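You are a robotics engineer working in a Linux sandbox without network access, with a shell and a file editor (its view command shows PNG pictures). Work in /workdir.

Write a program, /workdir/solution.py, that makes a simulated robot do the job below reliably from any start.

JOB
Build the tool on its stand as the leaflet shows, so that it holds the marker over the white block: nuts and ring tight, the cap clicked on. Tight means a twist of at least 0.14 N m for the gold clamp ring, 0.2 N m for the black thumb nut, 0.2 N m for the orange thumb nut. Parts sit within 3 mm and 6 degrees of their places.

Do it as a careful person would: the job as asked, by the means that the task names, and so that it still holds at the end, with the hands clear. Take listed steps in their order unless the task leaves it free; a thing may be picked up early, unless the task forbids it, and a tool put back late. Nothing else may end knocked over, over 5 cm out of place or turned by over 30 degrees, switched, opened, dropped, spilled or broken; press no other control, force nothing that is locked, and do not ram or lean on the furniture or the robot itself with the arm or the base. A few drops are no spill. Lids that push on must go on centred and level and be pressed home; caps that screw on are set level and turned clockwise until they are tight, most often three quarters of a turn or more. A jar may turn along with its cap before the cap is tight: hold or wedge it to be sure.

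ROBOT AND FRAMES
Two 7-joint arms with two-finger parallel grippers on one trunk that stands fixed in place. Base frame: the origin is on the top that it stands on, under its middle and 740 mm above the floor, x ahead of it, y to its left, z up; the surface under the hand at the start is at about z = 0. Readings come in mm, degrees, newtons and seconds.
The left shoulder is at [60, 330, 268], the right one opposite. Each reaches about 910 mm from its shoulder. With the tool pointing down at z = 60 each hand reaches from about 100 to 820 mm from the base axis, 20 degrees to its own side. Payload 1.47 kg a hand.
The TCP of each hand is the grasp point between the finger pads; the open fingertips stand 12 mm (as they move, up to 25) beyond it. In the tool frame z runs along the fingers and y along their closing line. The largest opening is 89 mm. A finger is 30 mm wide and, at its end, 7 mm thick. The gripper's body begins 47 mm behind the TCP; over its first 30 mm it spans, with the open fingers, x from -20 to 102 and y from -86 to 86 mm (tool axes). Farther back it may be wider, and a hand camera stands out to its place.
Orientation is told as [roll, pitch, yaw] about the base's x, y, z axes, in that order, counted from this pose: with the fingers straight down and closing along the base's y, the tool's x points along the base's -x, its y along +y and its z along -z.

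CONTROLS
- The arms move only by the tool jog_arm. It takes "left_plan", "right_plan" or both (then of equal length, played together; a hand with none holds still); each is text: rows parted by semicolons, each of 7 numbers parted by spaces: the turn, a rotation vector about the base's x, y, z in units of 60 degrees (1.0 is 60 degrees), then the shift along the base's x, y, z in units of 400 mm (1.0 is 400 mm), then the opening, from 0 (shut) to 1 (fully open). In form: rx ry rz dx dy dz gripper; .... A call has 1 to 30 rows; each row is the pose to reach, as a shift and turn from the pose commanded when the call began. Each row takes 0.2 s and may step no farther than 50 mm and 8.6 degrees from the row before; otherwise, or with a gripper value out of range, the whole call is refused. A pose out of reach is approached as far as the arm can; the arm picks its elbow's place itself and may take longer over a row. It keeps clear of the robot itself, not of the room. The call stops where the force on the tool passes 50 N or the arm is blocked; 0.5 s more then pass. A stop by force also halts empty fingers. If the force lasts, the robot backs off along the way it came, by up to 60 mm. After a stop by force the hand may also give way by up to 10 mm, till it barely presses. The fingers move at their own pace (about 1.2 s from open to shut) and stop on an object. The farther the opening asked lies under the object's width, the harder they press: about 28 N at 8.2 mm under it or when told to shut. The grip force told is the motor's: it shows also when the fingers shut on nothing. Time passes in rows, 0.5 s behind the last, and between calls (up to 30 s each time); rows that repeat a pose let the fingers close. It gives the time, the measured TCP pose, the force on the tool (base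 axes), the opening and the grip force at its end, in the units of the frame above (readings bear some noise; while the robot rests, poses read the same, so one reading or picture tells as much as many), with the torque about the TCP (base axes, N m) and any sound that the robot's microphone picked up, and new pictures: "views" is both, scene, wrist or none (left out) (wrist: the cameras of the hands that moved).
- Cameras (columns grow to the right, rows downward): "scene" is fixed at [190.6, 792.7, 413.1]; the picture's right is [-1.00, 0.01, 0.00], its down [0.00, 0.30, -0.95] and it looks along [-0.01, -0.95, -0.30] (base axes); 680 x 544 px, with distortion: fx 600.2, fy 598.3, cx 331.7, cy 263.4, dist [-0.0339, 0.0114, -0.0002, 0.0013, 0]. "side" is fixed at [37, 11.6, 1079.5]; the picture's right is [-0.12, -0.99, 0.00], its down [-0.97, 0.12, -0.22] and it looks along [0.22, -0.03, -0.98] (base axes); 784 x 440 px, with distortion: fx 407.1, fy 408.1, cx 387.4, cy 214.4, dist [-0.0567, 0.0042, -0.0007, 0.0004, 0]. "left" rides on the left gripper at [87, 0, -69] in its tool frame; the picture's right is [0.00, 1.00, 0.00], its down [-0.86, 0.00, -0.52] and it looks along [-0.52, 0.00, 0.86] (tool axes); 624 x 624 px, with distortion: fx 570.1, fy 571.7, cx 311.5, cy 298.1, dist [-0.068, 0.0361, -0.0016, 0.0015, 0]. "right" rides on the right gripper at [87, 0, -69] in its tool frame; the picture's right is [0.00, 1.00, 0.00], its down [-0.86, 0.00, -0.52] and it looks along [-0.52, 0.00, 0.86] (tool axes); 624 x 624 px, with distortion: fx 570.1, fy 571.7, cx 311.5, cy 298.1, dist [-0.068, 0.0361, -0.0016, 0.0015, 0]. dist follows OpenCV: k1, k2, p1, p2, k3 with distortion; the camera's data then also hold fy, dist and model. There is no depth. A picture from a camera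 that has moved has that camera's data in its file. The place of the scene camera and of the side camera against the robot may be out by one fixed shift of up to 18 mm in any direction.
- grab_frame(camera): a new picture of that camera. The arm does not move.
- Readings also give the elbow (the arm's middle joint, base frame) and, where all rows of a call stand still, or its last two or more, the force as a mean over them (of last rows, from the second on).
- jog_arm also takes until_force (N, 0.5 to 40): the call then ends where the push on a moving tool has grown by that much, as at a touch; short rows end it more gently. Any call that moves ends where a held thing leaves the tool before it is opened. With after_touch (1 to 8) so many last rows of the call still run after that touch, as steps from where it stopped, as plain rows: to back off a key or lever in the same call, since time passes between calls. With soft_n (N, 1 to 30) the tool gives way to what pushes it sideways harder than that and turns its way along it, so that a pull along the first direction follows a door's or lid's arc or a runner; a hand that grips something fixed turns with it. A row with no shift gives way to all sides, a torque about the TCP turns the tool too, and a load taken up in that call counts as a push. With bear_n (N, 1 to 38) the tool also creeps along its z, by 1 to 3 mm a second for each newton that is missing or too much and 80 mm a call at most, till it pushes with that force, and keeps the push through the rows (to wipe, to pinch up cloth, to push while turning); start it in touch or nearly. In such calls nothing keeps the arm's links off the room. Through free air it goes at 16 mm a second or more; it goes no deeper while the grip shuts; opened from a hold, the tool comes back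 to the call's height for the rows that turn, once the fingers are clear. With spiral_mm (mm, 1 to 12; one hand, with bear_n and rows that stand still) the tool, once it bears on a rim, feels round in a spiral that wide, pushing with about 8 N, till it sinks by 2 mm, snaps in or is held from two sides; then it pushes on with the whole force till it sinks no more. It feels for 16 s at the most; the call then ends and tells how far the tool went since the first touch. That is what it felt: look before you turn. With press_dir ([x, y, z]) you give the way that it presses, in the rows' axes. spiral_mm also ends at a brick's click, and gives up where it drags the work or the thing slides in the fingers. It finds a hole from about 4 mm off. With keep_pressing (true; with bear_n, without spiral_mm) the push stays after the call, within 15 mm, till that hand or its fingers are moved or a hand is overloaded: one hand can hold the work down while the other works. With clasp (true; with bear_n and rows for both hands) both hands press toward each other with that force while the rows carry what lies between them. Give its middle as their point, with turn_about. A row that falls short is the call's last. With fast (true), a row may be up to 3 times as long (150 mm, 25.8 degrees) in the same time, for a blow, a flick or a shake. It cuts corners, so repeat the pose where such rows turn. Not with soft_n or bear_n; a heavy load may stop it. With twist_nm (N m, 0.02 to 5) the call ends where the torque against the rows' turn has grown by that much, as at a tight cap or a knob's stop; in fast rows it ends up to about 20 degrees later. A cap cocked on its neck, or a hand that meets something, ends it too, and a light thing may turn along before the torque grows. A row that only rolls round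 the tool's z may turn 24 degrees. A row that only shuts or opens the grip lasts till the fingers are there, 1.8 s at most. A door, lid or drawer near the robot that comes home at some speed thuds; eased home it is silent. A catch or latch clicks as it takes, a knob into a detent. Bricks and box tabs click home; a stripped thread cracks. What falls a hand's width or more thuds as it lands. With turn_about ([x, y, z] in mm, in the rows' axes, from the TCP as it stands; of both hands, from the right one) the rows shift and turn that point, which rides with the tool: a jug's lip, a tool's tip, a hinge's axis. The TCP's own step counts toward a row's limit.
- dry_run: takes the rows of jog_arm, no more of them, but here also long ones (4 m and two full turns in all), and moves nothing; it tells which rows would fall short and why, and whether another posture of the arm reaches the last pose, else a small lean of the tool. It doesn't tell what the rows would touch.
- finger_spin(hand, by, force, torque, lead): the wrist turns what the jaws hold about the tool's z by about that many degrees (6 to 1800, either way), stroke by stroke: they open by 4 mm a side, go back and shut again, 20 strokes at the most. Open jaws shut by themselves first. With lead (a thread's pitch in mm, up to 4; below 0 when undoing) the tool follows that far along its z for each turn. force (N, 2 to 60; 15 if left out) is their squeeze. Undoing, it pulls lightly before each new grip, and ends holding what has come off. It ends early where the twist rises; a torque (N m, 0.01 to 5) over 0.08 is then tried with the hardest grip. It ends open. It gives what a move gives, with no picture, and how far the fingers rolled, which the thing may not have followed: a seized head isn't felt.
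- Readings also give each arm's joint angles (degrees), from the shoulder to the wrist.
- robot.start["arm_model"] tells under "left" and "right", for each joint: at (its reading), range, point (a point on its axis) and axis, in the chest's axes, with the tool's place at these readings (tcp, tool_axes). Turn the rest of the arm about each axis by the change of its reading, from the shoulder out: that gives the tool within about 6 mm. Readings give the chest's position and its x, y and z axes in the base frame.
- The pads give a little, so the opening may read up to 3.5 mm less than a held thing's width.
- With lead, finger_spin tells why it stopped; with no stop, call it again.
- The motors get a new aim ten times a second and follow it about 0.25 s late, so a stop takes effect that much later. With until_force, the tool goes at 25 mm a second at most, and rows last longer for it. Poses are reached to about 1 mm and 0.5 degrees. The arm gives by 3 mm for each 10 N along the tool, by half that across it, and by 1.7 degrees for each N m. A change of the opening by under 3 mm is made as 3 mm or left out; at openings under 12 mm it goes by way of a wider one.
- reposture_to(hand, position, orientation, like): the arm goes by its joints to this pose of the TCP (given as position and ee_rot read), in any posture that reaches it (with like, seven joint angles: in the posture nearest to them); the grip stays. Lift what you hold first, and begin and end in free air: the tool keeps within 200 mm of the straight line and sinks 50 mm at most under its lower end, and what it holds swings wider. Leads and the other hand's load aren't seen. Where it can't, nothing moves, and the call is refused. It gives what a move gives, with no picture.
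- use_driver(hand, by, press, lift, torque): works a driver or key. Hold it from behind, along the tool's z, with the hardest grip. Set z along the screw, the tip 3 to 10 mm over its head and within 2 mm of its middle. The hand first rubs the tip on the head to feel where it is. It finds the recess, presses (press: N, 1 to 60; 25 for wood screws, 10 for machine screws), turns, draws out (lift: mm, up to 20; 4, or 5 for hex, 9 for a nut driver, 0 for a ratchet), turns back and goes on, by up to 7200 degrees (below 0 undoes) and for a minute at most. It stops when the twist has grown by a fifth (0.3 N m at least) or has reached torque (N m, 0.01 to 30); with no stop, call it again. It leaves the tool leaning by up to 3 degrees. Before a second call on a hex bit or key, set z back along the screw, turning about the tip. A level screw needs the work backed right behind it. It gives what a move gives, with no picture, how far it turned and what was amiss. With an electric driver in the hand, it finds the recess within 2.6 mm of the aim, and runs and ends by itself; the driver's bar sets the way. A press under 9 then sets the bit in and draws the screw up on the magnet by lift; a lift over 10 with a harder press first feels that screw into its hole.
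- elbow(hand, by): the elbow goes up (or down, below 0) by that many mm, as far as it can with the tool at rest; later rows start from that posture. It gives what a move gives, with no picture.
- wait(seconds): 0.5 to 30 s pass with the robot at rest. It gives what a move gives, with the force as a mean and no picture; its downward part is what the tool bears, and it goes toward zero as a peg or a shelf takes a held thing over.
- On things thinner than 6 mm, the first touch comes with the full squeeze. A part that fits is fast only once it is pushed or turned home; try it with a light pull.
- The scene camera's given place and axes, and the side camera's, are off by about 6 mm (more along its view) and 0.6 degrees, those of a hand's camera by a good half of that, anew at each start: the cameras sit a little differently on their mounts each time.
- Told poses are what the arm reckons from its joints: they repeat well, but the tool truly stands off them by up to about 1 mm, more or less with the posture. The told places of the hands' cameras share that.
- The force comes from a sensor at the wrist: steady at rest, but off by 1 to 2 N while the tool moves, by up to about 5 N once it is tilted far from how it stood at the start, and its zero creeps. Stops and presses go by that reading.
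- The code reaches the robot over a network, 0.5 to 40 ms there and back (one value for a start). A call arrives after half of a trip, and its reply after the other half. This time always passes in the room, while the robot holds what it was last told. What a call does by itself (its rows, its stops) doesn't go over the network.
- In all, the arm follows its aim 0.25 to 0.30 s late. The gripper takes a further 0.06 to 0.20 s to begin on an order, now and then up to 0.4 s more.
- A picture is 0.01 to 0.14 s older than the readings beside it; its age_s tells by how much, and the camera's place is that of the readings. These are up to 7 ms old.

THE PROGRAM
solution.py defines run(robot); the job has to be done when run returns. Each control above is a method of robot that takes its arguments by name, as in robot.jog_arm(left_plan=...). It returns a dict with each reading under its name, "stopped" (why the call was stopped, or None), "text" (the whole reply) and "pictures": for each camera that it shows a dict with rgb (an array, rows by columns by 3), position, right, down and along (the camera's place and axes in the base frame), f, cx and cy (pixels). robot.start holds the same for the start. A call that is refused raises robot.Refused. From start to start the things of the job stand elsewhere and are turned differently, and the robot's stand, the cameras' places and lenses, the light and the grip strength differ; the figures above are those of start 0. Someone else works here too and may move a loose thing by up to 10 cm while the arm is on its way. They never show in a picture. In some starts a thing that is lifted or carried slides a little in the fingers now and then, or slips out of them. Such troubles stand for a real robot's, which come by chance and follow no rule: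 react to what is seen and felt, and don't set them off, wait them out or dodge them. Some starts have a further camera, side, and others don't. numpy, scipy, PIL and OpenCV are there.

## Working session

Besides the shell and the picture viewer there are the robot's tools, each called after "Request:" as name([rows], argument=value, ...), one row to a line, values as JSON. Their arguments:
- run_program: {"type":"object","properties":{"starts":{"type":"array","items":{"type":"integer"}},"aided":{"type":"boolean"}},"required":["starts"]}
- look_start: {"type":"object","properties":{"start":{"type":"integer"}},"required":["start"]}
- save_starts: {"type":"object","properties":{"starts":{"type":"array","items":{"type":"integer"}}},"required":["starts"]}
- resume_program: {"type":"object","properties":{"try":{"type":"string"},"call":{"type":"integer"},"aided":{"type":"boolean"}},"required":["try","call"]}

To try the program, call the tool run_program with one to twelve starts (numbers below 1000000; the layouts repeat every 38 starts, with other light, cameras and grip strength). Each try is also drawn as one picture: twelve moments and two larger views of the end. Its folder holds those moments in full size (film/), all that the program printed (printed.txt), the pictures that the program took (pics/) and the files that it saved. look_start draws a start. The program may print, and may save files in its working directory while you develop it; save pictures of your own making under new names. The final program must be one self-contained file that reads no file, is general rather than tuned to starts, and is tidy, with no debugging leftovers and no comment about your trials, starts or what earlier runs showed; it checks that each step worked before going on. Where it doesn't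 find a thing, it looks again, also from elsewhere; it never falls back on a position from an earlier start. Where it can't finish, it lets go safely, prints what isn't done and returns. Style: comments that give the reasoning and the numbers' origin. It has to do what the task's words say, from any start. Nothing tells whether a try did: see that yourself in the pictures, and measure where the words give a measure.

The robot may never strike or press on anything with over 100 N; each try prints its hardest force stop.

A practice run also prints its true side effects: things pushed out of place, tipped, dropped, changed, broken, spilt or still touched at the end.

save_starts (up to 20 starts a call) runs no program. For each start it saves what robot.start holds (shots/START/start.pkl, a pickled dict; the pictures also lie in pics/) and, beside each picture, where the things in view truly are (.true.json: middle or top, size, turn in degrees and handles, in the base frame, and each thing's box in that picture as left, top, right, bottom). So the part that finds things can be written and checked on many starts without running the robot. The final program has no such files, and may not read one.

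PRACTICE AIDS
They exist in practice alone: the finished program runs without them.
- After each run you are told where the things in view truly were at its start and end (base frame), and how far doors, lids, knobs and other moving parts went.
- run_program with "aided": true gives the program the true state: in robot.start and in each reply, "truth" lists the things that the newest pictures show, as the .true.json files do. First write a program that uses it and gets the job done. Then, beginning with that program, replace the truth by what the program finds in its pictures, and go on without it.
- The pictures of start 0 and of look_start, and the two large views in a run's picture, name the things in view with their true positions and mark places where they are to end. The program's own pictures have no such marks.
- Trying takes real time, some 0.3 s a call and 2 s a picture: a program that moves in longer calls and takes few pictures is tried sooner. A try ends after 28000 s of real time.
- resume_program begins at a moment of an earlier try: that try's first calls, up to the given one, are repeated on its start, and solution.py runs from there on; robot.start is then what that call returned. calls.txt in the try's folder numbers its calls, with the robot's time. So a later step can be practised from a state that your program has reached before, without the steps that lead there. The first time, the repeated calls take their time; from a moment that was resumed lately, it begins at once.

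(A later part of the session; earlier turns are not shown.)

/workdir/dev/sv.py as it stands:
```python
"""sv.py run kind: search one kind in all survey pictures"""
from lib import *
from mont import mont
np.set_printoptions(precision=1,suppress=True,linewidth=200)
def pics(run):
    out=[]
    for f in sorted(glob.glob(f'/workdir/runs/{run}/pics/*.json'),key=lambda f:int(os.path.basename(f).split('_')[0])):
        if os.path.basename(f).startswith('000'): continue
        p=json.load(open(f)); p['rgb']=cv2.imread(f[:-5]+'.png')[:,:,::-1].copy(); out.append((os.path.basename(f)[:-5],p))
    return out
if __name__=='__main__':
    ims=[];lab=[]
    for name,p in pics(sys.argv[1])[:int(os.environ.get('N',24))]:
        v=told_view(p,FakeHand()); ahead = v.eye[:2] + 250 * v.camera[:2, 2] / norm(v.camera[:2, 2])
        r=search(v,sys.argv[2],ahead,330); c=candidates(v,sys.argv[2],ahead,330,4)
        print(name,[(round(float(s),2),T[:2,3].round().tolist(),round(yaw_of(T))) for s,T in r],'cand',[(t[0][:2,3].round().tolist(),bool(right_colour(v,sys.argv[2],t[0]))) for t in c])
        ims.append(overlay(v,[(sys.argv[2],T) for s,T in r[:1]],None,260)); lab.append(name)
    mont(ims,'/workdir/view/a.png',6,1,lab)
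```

Request:
run_program(starts=[58,59,60,61,62,63,64,65,66,68,69,71], aided=false)

```text
start 58: the program ran to its end; ended at 1452 s after 742 calls; force stops 0; side effects: none; picture: runs/047_start58/film.png
truly, at the start (base frame, mm): block mount middle [411.0, -140.0, 17.0], turned -30.0 degrees; white sample block middle [399.0, -550.0, 21.0], turned -145.0 degrees; profile post middle [214.0, 131.0, 38.0], turned 176.0 degrees; profile post middle [407.0, -51.0, 38.0], turned 6.0 degrees; tool body middle [292.0, 277.0, 54.0], turned 86.0 degrees; guide rod middle [408.0, -244.0, 52.0], turned -94.0 degrees; coil spring middle [404.0, -318.0, 37.0], turned -94.0 degrees; guide rod middle [405.0, -284.0, 52.0], turned -94.0 degrees; coil spring middle [401.0, -352.0, 37.0], turned -94.0 degrees; marker carriage middle [561.0, -336.0, 18.0], turned -75.0 degrees; green spring plate middle [64.0, -101.0, 6.0], turned 55.0 degrees; tracing marker middle [396.0, -427.0, 84.0], turned -94.0 degrees; black thumb nut middle [356.0, 332.0, 8.0], turned 21.0 degrees; black thumb nut middle [437.0, 106.0, 8.0], turned -157.0 degrees; orange thumb nut middle [127.0, 168.0, 8.0], turned -153.0 degrees; gold clamp ring middle [236.0, -407.0, 8.0], turned -172.0 degrees
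truly, at the end (base frame, mm): block mount middle [290.0, -150.0, 29.0], turned 90.0 degrees; white sample block middle [291.0, -150.0, 57.0], turned -89.0 degrees; profile post middle [291.0, -5.0, 49.0], turned -180.0 degrees; profile post middle [290.0, 50.0, 49.0], turned -90.0 degrees; tool body middle [291.0, -35.0, 141.0], turned -90.0 degrees; guide rod middle [276.0, -113.0, 138.0], turned 104.0 degrees; guide rod middle [304.0, -113.0, 138.0], turned 76.0 degrees; coil spring middle [304.0, -113.0, 158.0], turned 117.0 degrees; marker carriage middle [290.0, -138.0, 129.0], turned -91.0 degrees; green spring plate middle [290.0, -103.0, 182.0], turned -89.0 degrees; tracing marker middle [290.0, -162.0, 143.0], turned -165.0 degrees; black thumb nut middle [290.0, 50.0, 108.0], turned -49.0 degrees; black thumb nut middle [290.0, -5.0, 108.0], turned 89.0 degrees; orange thumb nut middle [290.0, -92.0, 195.0], turned -14.0 degrees; red pen cap middle [290.0, -163.0, 206.0], turned -90.0 degrees
the black nut slipped out of the fingers
the carriage slipped out of the fingers
The tool is built.

start 59: the program ran to its end; ended at 1602 s after 808 calls; force stops 0; side effects: none; picture: runs/047_start59/film.png
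truly, at the start (base frame, mm): block mount middle [356.0, -290.0, 17.0], turned 45.0 degrees; white sample block middle [226.0, -342.0, 21.0], turned -88.0 degrees; profile post middle [366.0, 408.0, 38.0], turned 32.0 degrees; profile post middle [345.0, 315.0, 38.0], turned -54.0 degrees; tool body middle [389.0, 94.0, 54.0], turned 118.0 degrees; guide rod middle [454.0, -260.0, 52.0], turned -94.0 degrees; coil spring middle [451.0, -334.0, 37.0], turned -94.0 degrees; guide rod middle [452.0, -300.0, 52.0], turned -94.0 degrees; coil spring middle [449.0, -369.0, 37.0], turned -94.0 degrees; marker carriage middle [162.0, -448.0, 18.0], turned 167.0 degrees; green spring plate middle [310.0, -566.0, 6.0], turned 163.0 degrees; tracing marker middle [444.0, -444.0, 84.0], turned -94.0 degrees; black thumb nut middle [292.0, 355.0, 8.0], turned -157.0 degrees; black thumb nut middle [233.0, 164.0, 8.0], turned -105.0 degrees; orange thumb nut middle [113.0, 248.0, 8.0], turned 111.0 degrees; gold clamp ring middle [365.0, -367.0, 8.0], turned -102.0 degrees
truly, at the end (base frame, mm): block mount middle [290.0, -150.0, 29.0], turned 90.0 degrees; white sample block middle [291.0, -150.0, 57.0], turned -90.0 degrees; profile post middle [290.0, 50.0, 49.0], turned -90.0 degrees; profile post middle [290.0, -5.0, 49.0], turned -90.0 degrees; tool body middle [290.0, -34.0, 141.0], turned -90.0 degrees; guide rod middle [304.0, -112.0, 138.0], turned -75.0 degrees; coil spring middle [276.0, -112.0, 158.0], turned 30.0 degrees; guide rod middle [276.0, -112.0, 138.0], turned -106.0 degrees; coil spring middle [304.0, -113.0, 158.0], turned 119.0 degrees; marker carriage middle [289.0, -138.0, 129.0], turned -91.0 degrees; green spring plate middle [290.0,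 -103.0, 182.0], turned -90.0 degrees; tracing marker middle [289.0, -161.0, 143.0], turned -26.0 degrees; black thumb nut middle [290.0, -5.0, 108.0], turned -123.0 degrees; black thumb nut middle [290.0, 50.0, 108.0], turned 2.0 degrees; orange thumb nut middle [290.0, -92.0, 195.0], turned -132.0 degrees; gold clamp ring middle [289.0, -161.0, 149.0], turned 41.0 degrees
The tool is built.

start 60: the program ran to its end; ended at 1383 s after 718 calls; force stops 0; side effects: none; picture: runs/047_start60/film.png
truly, at the start (base frame, mm): block mount middle [126.0, -94.0, 17.0], turned 54.0 degrees; white sample block middle [136.0, -215.0, 21.0], turned 106.0 degrees; profile post middle [400.0, 247.0, 38.0], turned -135.0 degrees; profile post middle [171.0, 282.0, 38.0], turned 40.0 degrees; tool body middle [270.0, 376.0, 54.0], turned -87.0 degrees; guide rod middle [402.0, -98.0, 52.0], turned -107.0 degrees; coil spring middle [382.0, -169.0, 37.0], turned -107.0 degrees; guide rod middle [391.0, -136.0, 52.0], turned -107.0 degrees; coil spring middle [372.0, -202.0, 37.0], turned -107.0 degrees; marker carriage middle [154.0, 54.0, 18.0], turned -145.0 degrees; green spring plate middle [495.0, -183.0, 6.0], turned -140.0 degrees; tracing marker middle [350.0, -274.0, 84.0], turned -107.0 degrees; black thumb nut middle [396.0, 409.0, 8.0], turned 178.0 degrees; black thumb nut middle [332.0, 247.0, 8.0], turned 26.0 degrees; orange thumb nut middle [405.0, 82.0, 8.0], turned -127.0 degrees; gold clamp ring middle [385.0, -396.0, 8.0], turned 34.0 degrees
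truly, at the end (base frame, mm): block mount middle [290.0, -50.0, 29.0], turned -90.0 degrees; white sample block middle [290.0, -50.0, 57.0], turned -90.0 degrees; profile post middle [290.0, 150.0, 49.0], turned 90.0 degrees; profile post middle [290.0, 95.0, 49.0], turned -90.0 degrees; tool body middle [290.0, 66.0, 141.0], turned -90.0 degrees; guide rod middle [303.0, -12.0, 138.0], turned 45.0 degrees; guide rod middle [276.0, -12.0, 138.0], turned -76.0 degrees; coil spring middle [303.0, -12.0, 158.0], turned 119.0 degrees; marker carriage middle [290.0, -37.0, 129.0], turned -91.0 degrees; green spring plate middle [290.0, -2.0, 182.0], turned -91.0 degrees; tracing marker middle [289.0, -61.0, 143.0], turned 14.0 degrees; black thumb nut middle [290.0, 95.0, 108.0], turned -145.0 degrees; black thumb nut middle [290.0, 150.0, 108.0], turned 129.0 degrees; orange thumb nut middle [290.0, 9.0, 195.0], turned -179.0 degrees; gold clamp ring middle [289.0, -61.0, 149.0], turned 29.0 degrees; red pen cap middle [289.0, -63.0, 206.0], turned -91.0 degrees
the black nut is not where it was
The tool is built.

start 61: the program ran to its end; ended at 1656 s after 896 calls; force stops 0; side effects: none; picture: runs/047_start61/film.png
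truly, at the start (base frame, mm): block mount middle [303.0, -215.0, 17.0], turned -138.0 degrees; white sample block middle [141.0, -173.0, 21.0], turned -84.0 degrees; profile post middle [175.0, 169.0, 38.0], turned -137.0 degrees; profile post middle [471.0, 443.0, 38.0], turned -81.0 degrees; tool body middle [390.0, 325.0, 54.0], turned -93.0 degrees; guide rod middle [412.0, -125.0, 52.0], turned -80.0 degrees; coil spring middle [427.0, -197.0, 37.0], turned -80.0 degrees; guide rod middle [419.0, -164.0, 52.0], turned -80.0 degrees; coil spring middle [433.0, -231.0, 37.0], turned -80.0 degrees; marker carriage middle [407.0, -41.0, 18.0], turned 5.0 degrees; green spring plate middle [315.0, -462.0, 6.0], turned 79.0 degrees; tracing marker middle [446.0, -305.0, 84.0], turned -80.0 degrees; black thumb nut middle [412.0, 88.0, 8.0], turned -123.0 degrees; black thumb nut middle [216.0, 355.0, 8.0], turned 55.0 degrees; orange thumb nut middle [137.0, 283.0, 8.0], turned 7.0 degrees; gold clamp ring middle [224.0, -315.0, 8.0], turned -177.0 degrees
truly, at the end (base frame, mm): block mount middle [290.0, -50.0, 29.0], turned -90.0 degrees; white sample block middle [290.0, -50.0, 57.0], turned -90.0 degrees; profile post middle [291.0, 95.0, 49.0], turned -180.0 degrees; profile post middle [290.0, 150.0, 49.0], turned 0.0 degrees; tool body middle [290.0, 66.0, 141.0], turned -90.0 degrees; guide rod middle [277.0, -13.0, 138.0], turned 45.0 degrees; coil spring middle [277.0, -12.0, 158.0], turned 40.0 degrees; guide rod middle [304.0, -13.0, 138.0], turned 106.0 degrees; coil spring middle [305.0, -13.0, 158.0], turned 121.0 degrees; marker carriage middle [290.0, -38.0, 129.0], turned -90.0 degrees; green spring plate middle [291.0, -3.0, 182.0],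 turned -89.0 degrees; tracing marker middle [290.0, -62.0, 143.0], turned 130.0 degrees; black thumb nut middle [290.0, 150.0, 108.0], turned -17.0 degrees; black thumb nut middle [290.0, 95.0, 108.0], turned -114.0 degrees; orange thumb nut middle [290.0, 8.0, 195.0], turned 76.0 degrees; gold clamp ring middle [290.0, -61.0, 149.0], turned -99.0 degrees
the left arm fell short
the right arm fell short
The tool is built.

start 62: the program ran to its end; ended at 1878 s after 870 calls; force stops 0; side effects: none; picture: runs/047_start62/film.png
truly, at the start (base frame, mm): block mount middle [403.0, 13.0, 17.0], turned 172.0 degrees; white sample block middle [571.0, -150.0, 21.0], turned 74.0 degrees; profile post middle [122.0, 67.0, 38.0], turned 159.0 degrees; profile post middle [273.0, 476.0, 38.0], turned -21.0 degrees; tool body middle [193.0, 300.0, 54.0], turned -118.0 degrees; guide rod middle [427.0, -179.0, 52.0], turned -104.0 degrees; coil spring middle [411.0, -251.0, 37.0], turned -104.0 degrees; guide rod middle [417.0, -218.0, 52.0], turned -104.0 degrees; coil spring middle [403.0, -285.0, 37.0], turned -104.0 degrees; marker carriage middle [297.0, -430.0, 18.0], turned -80.0 degrees; green spring plate middle [293.0, -199.0, 6.0], turned 145.0 degrees; tracing marker middle [385.0, -358.0, 84.0], turned -104.0 degrees; black thumb nut middle [322.0, 236.0, 8.0], turned -109.0 degrees; black thumb nut middle [441.0, 446.0, 8.0], turned -28.0 degrees; orange thumb nut middle [150.0, 10.0, 8.0], turned -111.0 degrees; gold clamp ring middle [233.0, -336.0, 8.0], turned 9.0 degrees
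truly, at the end (base frame, mm): block mount middle [290.0, -50.0, 29.0], turned 90.0 degrees; white sample block middle [290.0, -50.0, 57.0], turned -89.0 degrees; profile post middle [290.0, 150.0, 49.0], turned 0.0 degrees; profile post middle [290.0, 95.0, 49.0], turned -180.0 degrees; tool body middle [290.0, 65.0, 141.0], turned -90.0 degrees; guide rod middle [304.0, -13.0, 138.0], turned -45.0 degrees; coil spring middle [276.0, -12.0, 158.0], turned 80.0 degrees; guide rod middle [276.0, -13.0, 138.0], turned -105.0 degrees; coil spring middle [304.0, -13.0, 158.0], turned 120.0 degrees; marker carriage middle [290.0, -38.0, 129.0], turned -91.0 degrees; green spring plate middle [291.0, -3.0, 182.0], turned -90.0 degrees; tracing marker middle [290.0, -62.0, 143.0], turned 172.0 degrees; black thumb nut middle [290.0, 95.0, 108.0], turned -100.0 degrees; black thumb nut middle [290.0, 150.0, 108.0], turned 117.0 degrees; orange thumb nut middle [290.0, 8.0, 195.0], turned 1.0 degrees; gold clamp ring middle [289.0, -62.0, 149.0], turned -68.0 degrees
the carriage does not go in
The tool is built.

start 63: the program ran to its end; ended at 1935 s after 892 calls; force stops 0; side effects: none; picture: runs/047_start63/film.png
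truly, at the start (base frame, mm): block mount middle [196.0, -456.0, 17.0], turned -100.0 degrees; white sample block middle [152.0, -103.0, 21.0], turned 96.0 degrees; profile post middle [139.0, 123.0, 38.0], turned -77.0 degrees; profile post middle [183.0, 253.0, 38.0], turned -168.0 degrees; tool body middle [402.0, 252.0, 54.0], turned 64.0 degrees; guide rod middle [398.0, -174.0, 52.0], turned -96.0 degrees; coil spring middle [392.0, -247.0, 37.0], turned -96.0 degrees; guide rod middle [394.0, -214.0, 52.0], turned -96.0 degrees; coil spring middle [388.0, -282.0, 37.0], turned -96.0 degrees; marker carriage middle [283.0, -270.0, 18.0], turned -135.0 degrees; green spring plate middle [282.0, -391.0, 6.0], turned -123.0 degrees; tracing marker middle [380.0, -357.0, 84.0], turned -96.0 degrees; black thumb nut middle [448.0, -77.0, 8.0], turned 122.0 degrees; black thumb nut middle [265.0, 203.0, 8.0], turned 7.0 degrees; orange thumb nut middle [109.0, 22.0, 8.0], turned 77.0 degrees; gold clamp ring middle [465.0, -189.0, 8.0], turned -96.0 degrees
truly, at the end (base frame, mm): block mount middle [290.0, -100.0, 29.0], turned -89.0 degrees; white sample block middle [290.0, -100.0, 57.0], turned -88.0 degrees; profile post middle [290.0, 100.0, 49.0], turned 0.0 degrees; profile post middle [290.0, 45.0, 49.0], turned 90.0 degrees; tool body middle [290.0, 16.0, 141.0], turned -91.0 degrees; guide rod middle [303.0, -63.0, 138.0], turned 74.0 degrees; coil spring middle [275.0, -62.0, 158.0], turned 29.0 degrees; guide rod middle [275.0, -62.0, 138.0], turned -106.0 degrees; coil spring middle [303.0, -62.0, 158.0], turned 121.0 degrees; marker carriage middle [288.0, -88.0, 129.0], turned -91.0 degrees; green spring plate middle [289.0, -52.0, 182.0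], turned -90.0 degrees; black thumb nut middle [290.0, 100.0, 108.0], turned 14.0 degrees; black thumb nut middle [290.0, 45.0, 108.0], turned 60.0 degrees; orange thumb nut middle [289.0, -42.0, 195.0], turned -113.0 degrees; gold clamp ring middle [288.0, -111.0, 149.0], turned 41.0 degrees; red pen cap middle [288.0, -113.0, 206.0], turned -92.0 degrees
the body slipped out of the fingers
the carriage slipped out of the fingers
the carriage slipped out of the fingers
The tool is built.

start 64: the program ran to its end; ended at 1650 s after 923 calls; force stops 0; side effects: none; picture: runs/047_start64/film.png
truly, at the start (base frame, mm): block mount middle [222.0, -327.0, 17.0], turned 10.0 degrees; white sample block middle [481.0, -267.0, 21.0], turned 108.0 degrees; profile post middle [286.0, 210.0, 38.0], turned -24.0 degrees; profile post middle [403.0, 251.0, 38.0], turned 171.0 degrees; tool body middle [204.0, 340.0, 54.0], turned 92.0 degrees; guide rod middle [348.0, -100.0, 52.0], turned -83.0 degrees; coil spring middle [359.0, -173.0, 37.0], turned -84.0 degrees; guide rod middle [353.0, -139.0, 52.0], turned -83.0 degrees; coil spring middle [363.0, -208.0, 37.0], turned -84.0 degrees; marker carriage middle [41.0, -144.0, 18.0], turned -99.0 degrees; green spring plate middle [120.0, -149.0, 6.0], turned 132.0 degrees; tracing marker middle [371.0, -282.0, 84.0], turned -84.0 degrees; black thumb nut middle [342.0, 92.0, 8.0], turned -12.0 degrees; black thumb nut middle [398.0, 353.0, 8.0], turned 22.0 degrees; orange thumb nut middle [326.0, 365.0, 8.0], turned -6.0 degrees; gold clamp ring middle [322.0, -349.0, 8.0], turned -40.0 degrees
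truly, at the end (base frame, mm): block mount middle [240.0, -100.0, 29.0], turned -90.0 degrees; white sample block middle [240.0, -100.0, 57.0], turned -90.0 degrees; profile post middle [240.0, 45.0, 49.0], turned -90.0 degrees; profile post middle [240.0, 100.0, 49.0], turned 0.0 degrees; tool body middle [240.0, 16.0, 141.0], turned -90.0 degrees; guide rod middle [226.0, -62.0, 138.0], turned 43.0 degrees; coil spring middle [226.0, -62.0, 158.0], turned 29.0 degrees; guide rod middle [254.0, -63.0, 138.0], turned 135.0 degrees; coil spring middle [254.0, -63.0, 158.0], turned 122.0 degrees; marker carriage middle [239.0, -88.0, 129.0], turned -92.0 degrees; green spring plate middle [240.0, -53.0, 182.0], turned -90.0 degrees; tracing marker middle [238.0, -112.0, 143.0], turned -122.0 degrees; black thumb nut middle [240.0, 100.0, 108.0], turned -81.0 degrees; black thumb nut middle [240.0, 45.0, 108.0], turned -104.0 degrees; orange thumb nut middle [240.0, -42.0, 195.0], turned 52.0 degrees; gold clamp ring middle [238.0, -112.0, 149.0], turned -11.0 degrees
the mount is not where it was
the rod does not go in
reposture_to was refused: it found no way there; nothing moved; trying a higher way
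The tool is built.

start 65: the program ran to its end; ended at 1723 s after 821 calls; force stops 0; side effects: none; picture: runs/047_start65/film.png
truly, at the start (base frame, mm): block mount middle [181.0, -394.0, 17.0], turned -144.0 degrees; white sample block middle [128.0, -198.0, 21.0], turned 103.0 degrees; profile post middle [319.0, 172.0, 38.0], turned -64.0 degrees; profile post middle [403.0, -100.0, 38.0], turned -12.0 degrees; tool body middle [133.0, 166.0, 54.0], turned 104.0 degrees; guide rod middle [420.0, -220.0, 52.0], turned -98.0 degrees; coil spring middle [411.0, -294.0, 37.0], turned -98.0 degrees; guide rod middle [414.0, -260.0, 52.0], turned -98.0 degrees; coil spring middle [406.0, -328.0, 37.0], turned -98.0 degrees; marker carriage middle [279.0, -355.0, 18.0], turned -84.0 degrees; green spring plate middle [245.0, -584.0, 6.0], turned -82.0 degrees; tracing marker middle [395.0, -403.0, 84.0], turned -98.0 degrees; black thumb nut middle [426.0, 29.0, 8.0], turned -27.0 degrees; black thumb nut middle [420.0, -37.0, 8.0], turned -138.0 degrees; orange thumb nut middle [525.0, 204.0, 8.0], turned 144.0 degrees; gold clamp ring middle [358.0, -506.0, 8.0], turned 93.0 degrees
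truly, at the end (base frame, mm): block mount middle [290.0, -150.0, 29.0], turned -90.0 degrees; white sample block middle [290.0, -149.0, 57.0], turned -90.0 degrees; profile post middle [291.0, 50.0, 49.0], turned 0.0 degrees; profile post middle [290.0, -5.0, 49.0], turned 0.0 degrees; tool body middle [291.0, -34.0, 141.0], turned -90.0 degrees; guide rod middle [305.0, -113.0, 138.0], turned -135.0 degrees; coil spring middle [277.0, -112.0, 158.0], turned 88.0 degrees; guide rod middle [276.0, -113.0, 138.0], turned -75.0 degrees; coil spring middle [304.0, -113.0, 158.0], turned 121.0 degrees; marker carriage middle [290.0, -138.0, 129.0], turned -90.0 degrees; green spring plate middle [290.0, -103.0, 182.0], turned -90.0 degrees; tracing marker middle [290.0, -162.0, 143.0], turned -56.0 degrees; black thumb nut middle [290.0, 50.0, 108.0], turned 50.0 degrees; black thumb nut middle [290.0, -5.0, 108.0], turned -73.0 degrees; orange thumb nut middle [291.0, -92.0, 195.0], turned 22.0 degrees; gold clamp ring middle [290.0, -161.0, 149.0], turned 82.0 degrees
the black nut is not where it was
The tool is built.

start 66: the program ran to its end; ended at 1477 s after 700 calls; force stops 0; side effects: none; picture: runs/047_start66/film.png
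truly, at the start (base frame, mm): block mount middle [428.0, 159.0, 17.0], turned -7.0 degrees; white sample block middle [164.0, -45.0, 21.0], turned 163.0 degrees; profile post middle [376.0, 434.0, 38.0], turned -50.0 degrees; profile post middle [294.0, 397.0, 38.0], turned -55.0 degrees; tool body middle [176.0, 594.0, 54.0], turned -169.0 degrees; guide rod middle [436.0, 5.0, 52.0], turned -92.0 degrees; coil spring middle [436.0, -69.0, 37.0], turned -92.0 degrees; guide rod middle [435.0, -35.0, 52.0], turned -92.0 degrees; coil spring middle [435.0, -104.0, 37.0], turned -92.0 degrees; marker carriage middle [305.0, -207.0, 18.0], turned 111.0 degrees; green spring plate middle [273.0, -89.0, 6.0], turned -82.0 degrees; tracing marker middle [433.0, -179.0, 84.0], turned -92.0 degrees; black thumb nut middle [457.0, 403.0, 8.0], turned 91.0 degrees; black thumb nut middle [437.0, 89.0, 8.0], turned 110.0 degrees; orange thumb nut middle [184.0, 129.0, 8.0], turned -139.0 degrees; gold clamp ring middle [246.0, -360.0, 8.0], turned 123.0 degrees
truly, at the end (base frame, mm): block mount middle [290.0, 50.0, 29.0], turned -90.0 degrees; white sample block middle [291.0, 50.0, 57.0], turned -90.0 degrees; profile post middle [290.0, 250.0, 49.0], turned -90.0 degrees; profile post middle [291.0, 195.0, 49.0], turned 90.0 degrees; tool body middle [291.0, 165.0, 141.0], turned -90.0 degrees; guide rod middle [304.0, 87.0, 138.0], turned -105.0 degrees; coil spring middle [276.0, 88.0, 158.0], turned 29.0 degrees; guide rod middle [276.0, 87.0, 138.0], turned -105.0 degrees; coil spring middle [305.0, 87.0, 158.0], turned 118.0 degrees; marker carriage middle [290.0, 62.0, 129.0], turned -91.0 degrees; green spring plate middle [291.0, 97.0, 182.0], turned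 -90.0 degrees; tracing marker middle [290.0, 38.0, 143.0], turned 123.0 degrees; black thumb nut middle [290.0, 250.0, 108.0], turned -58.0 degrees; black thumb nut middle [290.0, 195.0, 108.0], turned 61.0 degrees; orange thumb nut middle [290.0, 108.0, 195.0], turned 53.0 degrees; gold clamp ring middle [290.0, 38.0, 149.0], turned 95.0 degrees
The tool is built.

start 68: the program ran to its end; ended at 1578 s after 700 calls; force stops 0; side effects: none; picture: runs/047_start68/film.png
truly, at the start (base frame, mm): block mount middle [204.0, -532.0, 17.0], turned -22.0 degrees; white sample block middle [371.0, -744.0, 21.0], turned -84.0 degrees; profile post middle [266.0, 109.0, 38.0], turned -68.0 degrees; profile post middle [117.0, 74.0, 38.0], turned 104.0 degrees; tool body middle [201.0, -76.0, 54.0], turned -164.0 degrees; guide rod middle [418.0, -426.0, 52.0], turned -99.0 degrees; coil spring middle [408.0, -499.0, 37.0], turned -99.0 degrees; guide rod middle [411.0, -465.0, 52.0], turned -99.0 degrees; coil spring middle [402.0, -533.0, 37.0], turned -99.0 degrees; marker carriage middle [506.0, -559.0, 18.0], turned 70.0 degrees; green spring plate middle [231.0, -728.0, 6.0], turned -22.0 degrees; tracing marker middle [389.0, -607.0, 84.0], turned -99.0 degrees; black thumb nut middle [399.0, 17.0, 8.0], turned 170.0 degrees; black thumb nut middle [402.0, -69.0, 8.0], turned -157.0 degrees; orange thumb nut middle [416.0, -285.0, 8.0], turned 136.0 degrees; gold clamp ring middle [396.0, -347.0, 8.0], turned 165.0 degrees
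truly, at the end (base frame, mm): block mount middle [290.0, -350.0, 29.0], turned -90.0 degrees; white sample block middle [291.0, -350.0, 57.0], turned -91.0 degrees; profile post middle [290.0, -150.0, 49.0], turned 180.0 degrees; profile post middle [290.0, -205.0, 49.0], turned 0.0 degrees; tool body middle [291.0, -235.0, 141.0], turned -90.0 degrees; guide rod middle [277.0, -313.0, 138.0], turned 43.0 degrees; coil spring middle [277.0, -312.0, 158.0], turned 30.0 degrees; guide rod middle [305.0, -313.0, 138.0], turned 76.0 degrees; coil spring middle [305.0, -313.0, 158.0], turned 123.0 degrees; marker carriage middle [290.0, -338.0, 129.0], turned -92.0 degrees; green spring plate middle [291.0, -303.0, 182.0], turned -91.0 degrees; tracing marker middle [289.0, -362.0, 143.0], turned 2.0 degrees; black thumb nut middle [290.0, -205.0, 108.0], turned -125.0 degrees; black thumb nut middle [290.0, -150.0, 108.0], turned 89.0 degrees; orange thumb nut middle [291.0, -292.0, 195.0], turned 146.0 degrees; gold clamp ring middle [289.0, -362.0, 149.0], turned 80.0 degrees
the ring does not go in
The tool is built.

start 69: the program ran to its end; ended at 1504 s after 762 calls; force stops 0; side effects: none; picture: runs/047_start69/film.png
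truly, at the start (base frame, mm): block mount middle [278.0, -81.0, 17.0], turned -47.0 degrees; white sample block middle [141.0, 84.0, 21.0], turned 20.0 degrees; profile post middle [467.0, 432.0, 38.0], turned 94.0 degrees; profile post middle [184.0, 255.0, 38.0], turned 135.0 degrees; tool body middle [368.0, 424.0, 54.0], turned -91.0 degrees; guide rod middle [423.0, 6.0, 52.0], turned -102.0 degrees; coil spring middle [409.0, -67.0, 37.0], turned -102.0 degrees; guide rod middle [415.0, -34.0, 52.0], turned -102.0 degrees; coil spring middle [402.0, -101.0, 37.0], turned -102.0 degrees; marker carriage middle [380.0, -299.0, 18.0], turned -169.0 degrees; green spring plate middle [143.0, -236.0, 6.0], turned 101.0 degrees; tracing marker middle [387.0, -175.0, 84.0], turned -102.0 degrees; black thumb nut middle [428.0, 149.0, 8.0], turned 54.0 degrees; black thumb nut middle [270.0, 373.0, 8.0], turned 93.0 degrees; orange thumb nut middle [286.0, 491.0, 8.0], turned 103.0 degrees; gold clamp ring middle [87.0, -65.0, 8.0], turned -13.0 degrees
truly, at the end (base frame, mm): block mount middle [290.0, 50.0, 29.0], turned 90.0 degrees; white sample block middle [290.0, 50.0, 57.0], turned -90.0 degrees; profile post middle [290.0, 250.0, 49.0], turned 180.0 degrees; profile post middle [291.0, 195.0, 49.0], turned -90.0 degrees; tool body middle [290.0, 165.0, 141.0], turned -90.0 degrees; guide rod middle [276.0, 87.0, 138.0], turned 103.0 degrees; coil spring middle [276.0, 88.0, 158.0], turned 94.0 degrees; guide rod middle [304.0, 87.0, 138.0], turned 15.0 degrees; coil spring middle [303.0, 87.0, 158.0], turned 118.0 degrees; marker carriage middle [288.0, 61.0, 129.0], turned -92.0 degrees; green spring plate middle [290.0, 97.0, 182.0], turned -90.0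 degrees; tracing marker middle [288.0, 38.0, 143.0], turned 139.0 degrees; black thumb nut middle [290.0, 250.0, 108.0], turned 146.0 degrees; black thumb nut middle [290.0, 195.0, 108.0], turned -58.0 degrees; orange thumb nut middle [290.0, 108.0, 195.0], turned -110.0 degrees; gold clamp ring middle [287.0, 38.0, 149.0], turned -143.0 degrees
the ring does not go in
The tool is built.

start 71: the program did not end by itself; ended at 111 s after 44 calls; force stops 0; side effects: none; picture: runs/047_start71/film.png
truly, at the start (base frame, mm): block mount middle [304.0, -265.0, 17.0], turned -133.0 degrees; white sample block middle [198.0, -364.0, 21.0], turned 173.0 degrees; profile post middle [405.0, 64.0, 38.0], turned 180.0 degrees; profile post middle [421.0, 315.0, 38.0], turned 153.0 degrees; tool body middle [141.0, 193.0, 54.0], turned 8.0 degrees; guide rod middle [429.0, -223.0, 52.0], turned -85.0 degrees; coil spring middle [437.0, -296.0, 37.0], turned -85.0 degrees; guide rod middle [432.0, -263.0, 52.0], turned -85.0 degrees; coil spring middle [440.0, -331.0, 37.0], turned -85.0 degrees; marker carriage middle [429.0, -111.0, 18.0], turned 61.0 degrees; green spring plate middle [261.0, -456.0, 6.0], turned -110.0 degrees; tracing marker middle [447.0, -406.0, 84.0], turned -85.0 degrees; black thumb nut middle [320.0, 408.0, 8.0], turned 39.0 degrees; black thumb nut middle [182.0, 13.0, 8.0], turned 146.0 degrees; orange thumb nut middle [472.0, 67.0, 8.0], turned 106.0 degrees; gold clamp ring middle [401.0, -520.0, 8.0], turned 61.0 degrees
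truly, at the end (base frame, mm): block mount middle [304.0, -265.0, 17.0], turned -133.0 degrees; white sample block middle [198.0, -364.0, 21.0], turned 173.0 degrees; profile post middle [405.0, 64.0, 38.0], turned 180.0 degrees; profile post middle [421.0, 315.0, 38.0], turned 153.0 degrees; tool body middle [141.0, 193.0, 54.0], turned 8.0 degrees; guide rod middle [429.0, -223.0, 52.0], turned -85.0 degrees; coil spring middle [437.0, -296.0, 37.0], turned -85.0 degrees; guide rod middle [432.0, -263.0, 52.0], turned -85.0 degrees; coil spring middle [440.0, -331.0, 37.0], turned -85.0 degrees; marker carriage middle [429.0, -111.0, 18.0], turned 61.0 degrees; green spring plate middle [261.0, -456.0, 6.0], turned -110.0 degrees; tracing marker middle [447.0, -406.0, 84.0], turned -85.0 degrees; black thumb nut middle [320.0, 408.0, 8.0], turned 39.0 degrees; black thumb nut middle [182.0, 13.0, 8.0], turned 146.0 degrees; orange thumb nut middle [472.0, 67.0, 8.0], turned 106.0 degrees; gold clamp ring middle [401.0, -520.0, 8.0], turned 61.0 degrees
```

```bash
cd /workdir; ls runs/047_start71; cat runs/047_start71/printed.txt | tail -30; tail -20 runs/047_start71/calls.txt | cut -c1-250
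```

```text
calls.txt
film
film.png
pics
printed.txt
solution.py
25 67.9 s grab_frame
26 72.9 s reposture_to
27 73.0 s grab_frame
28 76.9 s reposture_to
29 79.8 s reposture_to
30 82.7 s reposture_to
31 82.7 s grab_frame
32 88.5 s reposture_to
33 88.6 s grab_frame
34 94.0 s reposture_to
35 96.5 s reposture_to
36 98.2 s reposture_to
37 100.1 s reposture_to
38 102.0 s reposture_to
39 103.7 s reposture_to
40 103.7 s grab_frame
41 108.8 s reposture_to
42 108.8 s grab_frame
43 111.4 s reposture_to
44 111.4 s grab_frame
```

View /workdir/runs/047_start71/film.png

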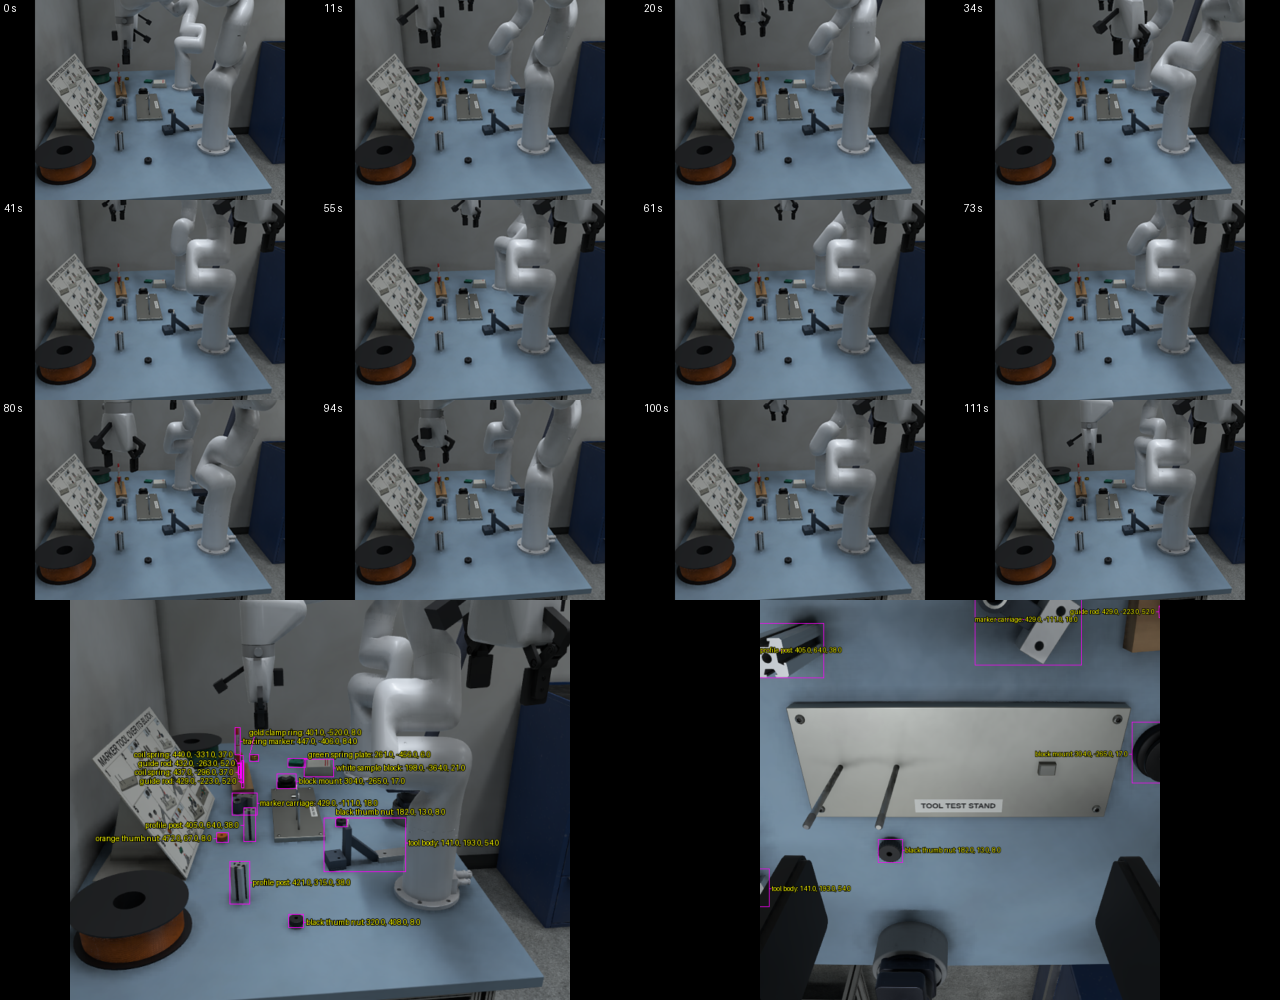

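```bash
cd /workdir; ls -la --time-style=full-iso runs/047_start71 runs/047_start71/pics | cut -c24-120 | tail -32; for s in 58 59 60 61 62 63 64 65 66 68 69 71; do echo $s $(ls --time-style=+%H:%M:%S -l runs/047_start$s/pics | awk 'NR==2{print $6} END{print $6}') $(ls --time-style=+%H:%M:%S -l runs/047_start$s/film.png | awk '{print $6}'); done; cat runs/047_start71/calls.txt | head -30; dmesg 2>/dev/null | tail -5; ls dev; free -m
```

```text
t    273 1970-01-01 00:00:00.000000000 +0000 008_left.json
t 447120 1970-01-01 00:00:00.000000000 +0000 008_left.png
t    277 1970-01-01 00:00:00.000000000 +0000 010_left.json
t 446354 1970-01-01 00:00:00.000000000 +0000 010_left.png
t    272 1970-01-01 00:00:00.000000000 +0000 013_left.json
t 477374 1970-01-01 00:00:00.000000000 +0000 013_left.png
t    274 1970-01-01 00:00:00.000000000 +0000 016_left.json
t 427754 1970-01-01 00:00:00.000000000 +0000 016_left.png
t    278 1970-01-01 00:00:00.000000000 +0000 019_left.json
t 434979 1970-01-01 00:00:00.000000000 +0000 019_left.png
t    277 1970-01-01 00:00:00.000000000 +0000 023_right.json
t 487482 1970-01-01 00:00:00.000000000 +0000 023_right.png
t    275 1970-01-01 00:00:00.000000000 +0000 026_right.json
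t 503934 1970-01-01 00:00:00.000000000 +0000 026_right.png
t    277 1970-01-01 00:00:00.000000000 +0000 029_right.json
t 473922 1970-01-01 00:00:00.000000000 +0000 029_right.png
t    273 1970-01-01 00:00:00.000000000 +0000 032_right.json
t 440381 1970-01-01 00:00:00.000000000 +0000 032_right.png
t    275 1970-01-01 00:00:00.000000000 +0000 035_right.json
t 484180 1970-01-01 00:00:00.000000000 +0000 035_right.png
t    273 1970-01-01 00:00:00.000000000 +0000 038_right.json
t 474031 1970-01-01 00:00:00.000000000 +0000 038_right.png
t    272 1970-01-01 00:00:00.000000000 +0000 043_left.json
t 432025 1970-01-01 00:00:00.000000000 +0000 043_left.png
t    269 1970-01-01 00:00:00.000000000 +0000 046_left.json
t 435385 1970-01-01 00:00:00.000000000 +0000 046_left.png
t    274 1970-01-01 00:00:00.000000000 +0000 055_right.json
t 494427 1970-01-01 00:00:00.000000000 +0000 055_right.png
t    272 1970-01-01 00:00:00.000000000 +0000 058_right.json
t 460122 1970-01-01 00:00:00.000000000 +0000 058_right.png
t    274 1970-01-01 00:00:00.000000000 +0000 060_right.json
t 467747 1970-01-01 00:00:00.000000000 +0000 060_right.png
58 00:00:00 00:00:00 00:00:00
59 00:00:00 00:00:00 00:00:00
60 00:00:00 00:00:00 00:00:00
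61 00:00:00 00:00:00 00:00:00
62 00:00:00 00:00:00 00:00:00
63 00:00:00 00:00:00 00:00:00
64 00:00:00 00:00:00 00:00:00
65 00:00:00 00:00:00 00:00:00
66 00:00:00 00:00:00 00:00:00
68 00:00:00 00:00:00 00:00:00
69 00:00:00 00:00:00 00:00:00
71 00:00:00 00:00:00 00:00:00
1 1.6 s jog_arm
2 3.5 s reposture_to
3 5.2 s reposture_to
4 6.7 s jog_arm
5 11.0 s reposture_to
6 11.0 s grab_frame
7 15.4 s reposture_to
8 15.4 s grab_frame
9 20.2 s reposture_to
10 20.2 s grab_frame
11 28.2 s reposture_to
12 28.2 s grab_frame
13 34.3 s reposture_to
14 34.3 s grab_frame
15 39.2 s reposture_to
16 41.4 s reposture_to
17 41.4 s grab_frame
18 48.4 s reposture_to
19 48.4 s grab_frame
20 55.3 s reposture_to
21 55.3 s grab_frame
22 61.4 s reposture_to
23 61.5 s grab_frame
24 67.9 s reposture_to
25 67.9 s grab_frame
26 72.9 s reposture_to
27 73.0 s grab_frame
28 76.9 s reposture_to
29 79.8 s reposture_to
30 82.7 s reposture_to
ba.py
base.py
build.sh
dims.npy
dims.py
dims_v1.npy
drops.py
e1.py
e10.py
e11.py
e12.py
e13.py
e14.py
e2.py
e3.py
e4.py
e5.py
e6.py
e7.py
e8.py
e9.py
edit.py
fake.py
fing.py
grip.py
hooks.py
l.sh
layouts.pkl
layouts.py
leaf.py
lg.sh
lib.py
mc.py
mc2.py
mk.py
mont.py
r1.py
r2.py
room.py
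s1.py
sf.py
show.py
sv.py
sv2.py
t1.py
t10.py
t11.py
t12.py
t13.py
t14.py
t15.py
t16.py
t17.py
t18.py
t19.py
t2.py
t20.py
t21.py
t22.py
t23.py
t24.py
t25.py
t26.py
t27.py
t28.py
t3.py
t30.py
t31.py
t32.py
t33.py
t34.py
t35.py
t36.py
t37.py
t38.py
t39.py
t4.py
t40.py
t41.py
t42.py
t43.py
t44.py
t45.py
t46.py
t47.py
t48.py
t49.py
t5.py
t6.py
t7.py
t8.py
t9.py
tri.py
vis0.py
               total        used        free      shared  buff/cache   available
Mem:            3984         367        3554          13         301        3617
Swap:              0           0           0
```

```bash
cd /workdir; cat dev/fake.py | head -80; cat dev/sv2.py | head -50; cat runs/047_start71/pics/060_right.json; ls runs/047_start71/pics | head -8; ls shots | tr '\n' ' '
```

```text
"""a kinematic stand-in for the robot, for planning checks"""
import sys,io; sys.path.insert(0,'/workdir/dev')
from lib import *
class Refused(Exception): pass
class Fake:
    Refused=Refused
    def __init__(s,i):
        s.start=pickle.load(open(f'/workdir/shots/{i%38}/start.pkl','rb')); s.r=dict(s.start)
        s.arm={h:Arm(s.start['arm_model'][h],pose(*s.start['chest position'])) for h in('left','right')}; s.n=0
    def setq(s,h,q,T):
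        s.r=dict(s.r); s.r[h+'_joint angles']=list(q); s.r[h+'_position']=list(T[:3,3]); s.r[h+'_ee_rot']=list(Rotation.from_matrix((T@DOWN)[:3,:3]).as_euler('xyz',degrees=True)); s.r['stopped']=None; s.n+=1
        return s.r
    def reposture_to(s,hand,position,orientation,like): return s.setq(hand,like,pose(*position,*orientation[::-1])@DOWN)
    def jog_arm(s,**k):
        h='left' if 'left_plan' in k else 'right'; row=np.array(k[h+'_plan'].split(';')[-1].split(),float)
        T=pose(*s.r[h+'_position'],*s.r[h+'_ee_rot'][::-1])@DOWN; T=twisted(T,np.r_[row[3:6]*400,np.radians(row[:3]*60)],T[:3,3])
        Q=s.arm[h].postures(T); q=Q[norm(Q-s.r[h+'_joint angles']).argmin()]; s.setq(h,q,T); s.r[h+'_grip_width']=row[6]*88.8; return s.r
    def dry_run(s,**k): return {'stopped':None}
    def grab_frame(s,camera): return {'pictures':s.start['pictures']}
def load_state(run,name):
    st=pickle.load(open(f'/workdir/runs/{run}/state_{name}.pkl','rb')); r=Fake(int(run.split('start')[1]))
    class Loader(pickle.Unpickler):
        def persistent_load(self,p): return m.__dict__[p[1]] if p[0]=='c' else SHAPES[p[1]] if p[0]=='s' else r
    cell,saved=Loader(io.BytesIO(st['blob'])).load(); r.r.update(cell.readings)
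    for h in cell.hands: r.arm[h.side]=h.arm
    steps=leaflet(cell.stand)
    for s,d in zip(steps,saved): s.__dict__.update(d)
    return cell,steps
def P(T): return None if T is None else '[%.1f %.1f %.1f y%.1f t%.1f]' % (*T[:3, 3], yaw_of(T), tilt_of(T))
np.set_printoptions(precision=2,suppress=True,linewidth=200)
"""offline survey from a run's pictures"""
from sv import *
from fake import Fake
run=sys.argv[1]; i=int(run.split('start')[1]); cell=Cell(Fake(i)); S=Survey(cell); S.sort_out()
for name,p in pics(run)[:int(os.environ.get('N',10))]: S.study(told_view(p,cell.hands['right' in name]))
for t in cell.things: print(t.kind,t.pose[:3,3],round(yaw_of(t.pose)),end='; ')
print(S.missing())
{"position": [455.6, -64.3, 326.4], "right": [-0.0018, -1.0, 0.0034], "down": [-0.8548, 0.0033, 0.5189], "along": [-0.5189, -0.0021, -0.8548], "f": 570.1, "cx": 311.5, "cy": 298.1, "fy": 571.7, "dist": [-0.068, 0.0361, -0.0016, 0.0015, 0], "model": "radial", "age_s": 0.048}000_left.json
000_left.png
000_right.json
000_right.png
000_scene.json
000_scene.png
000_side.json
000_side.png
0 1 10 11 12 13 14 15 16 17 18 19 2 20 21 22 23 24 25 26 27 28 29 3 30 31 32 33 34 35 36 37 4 5 6 7 8 9 
```

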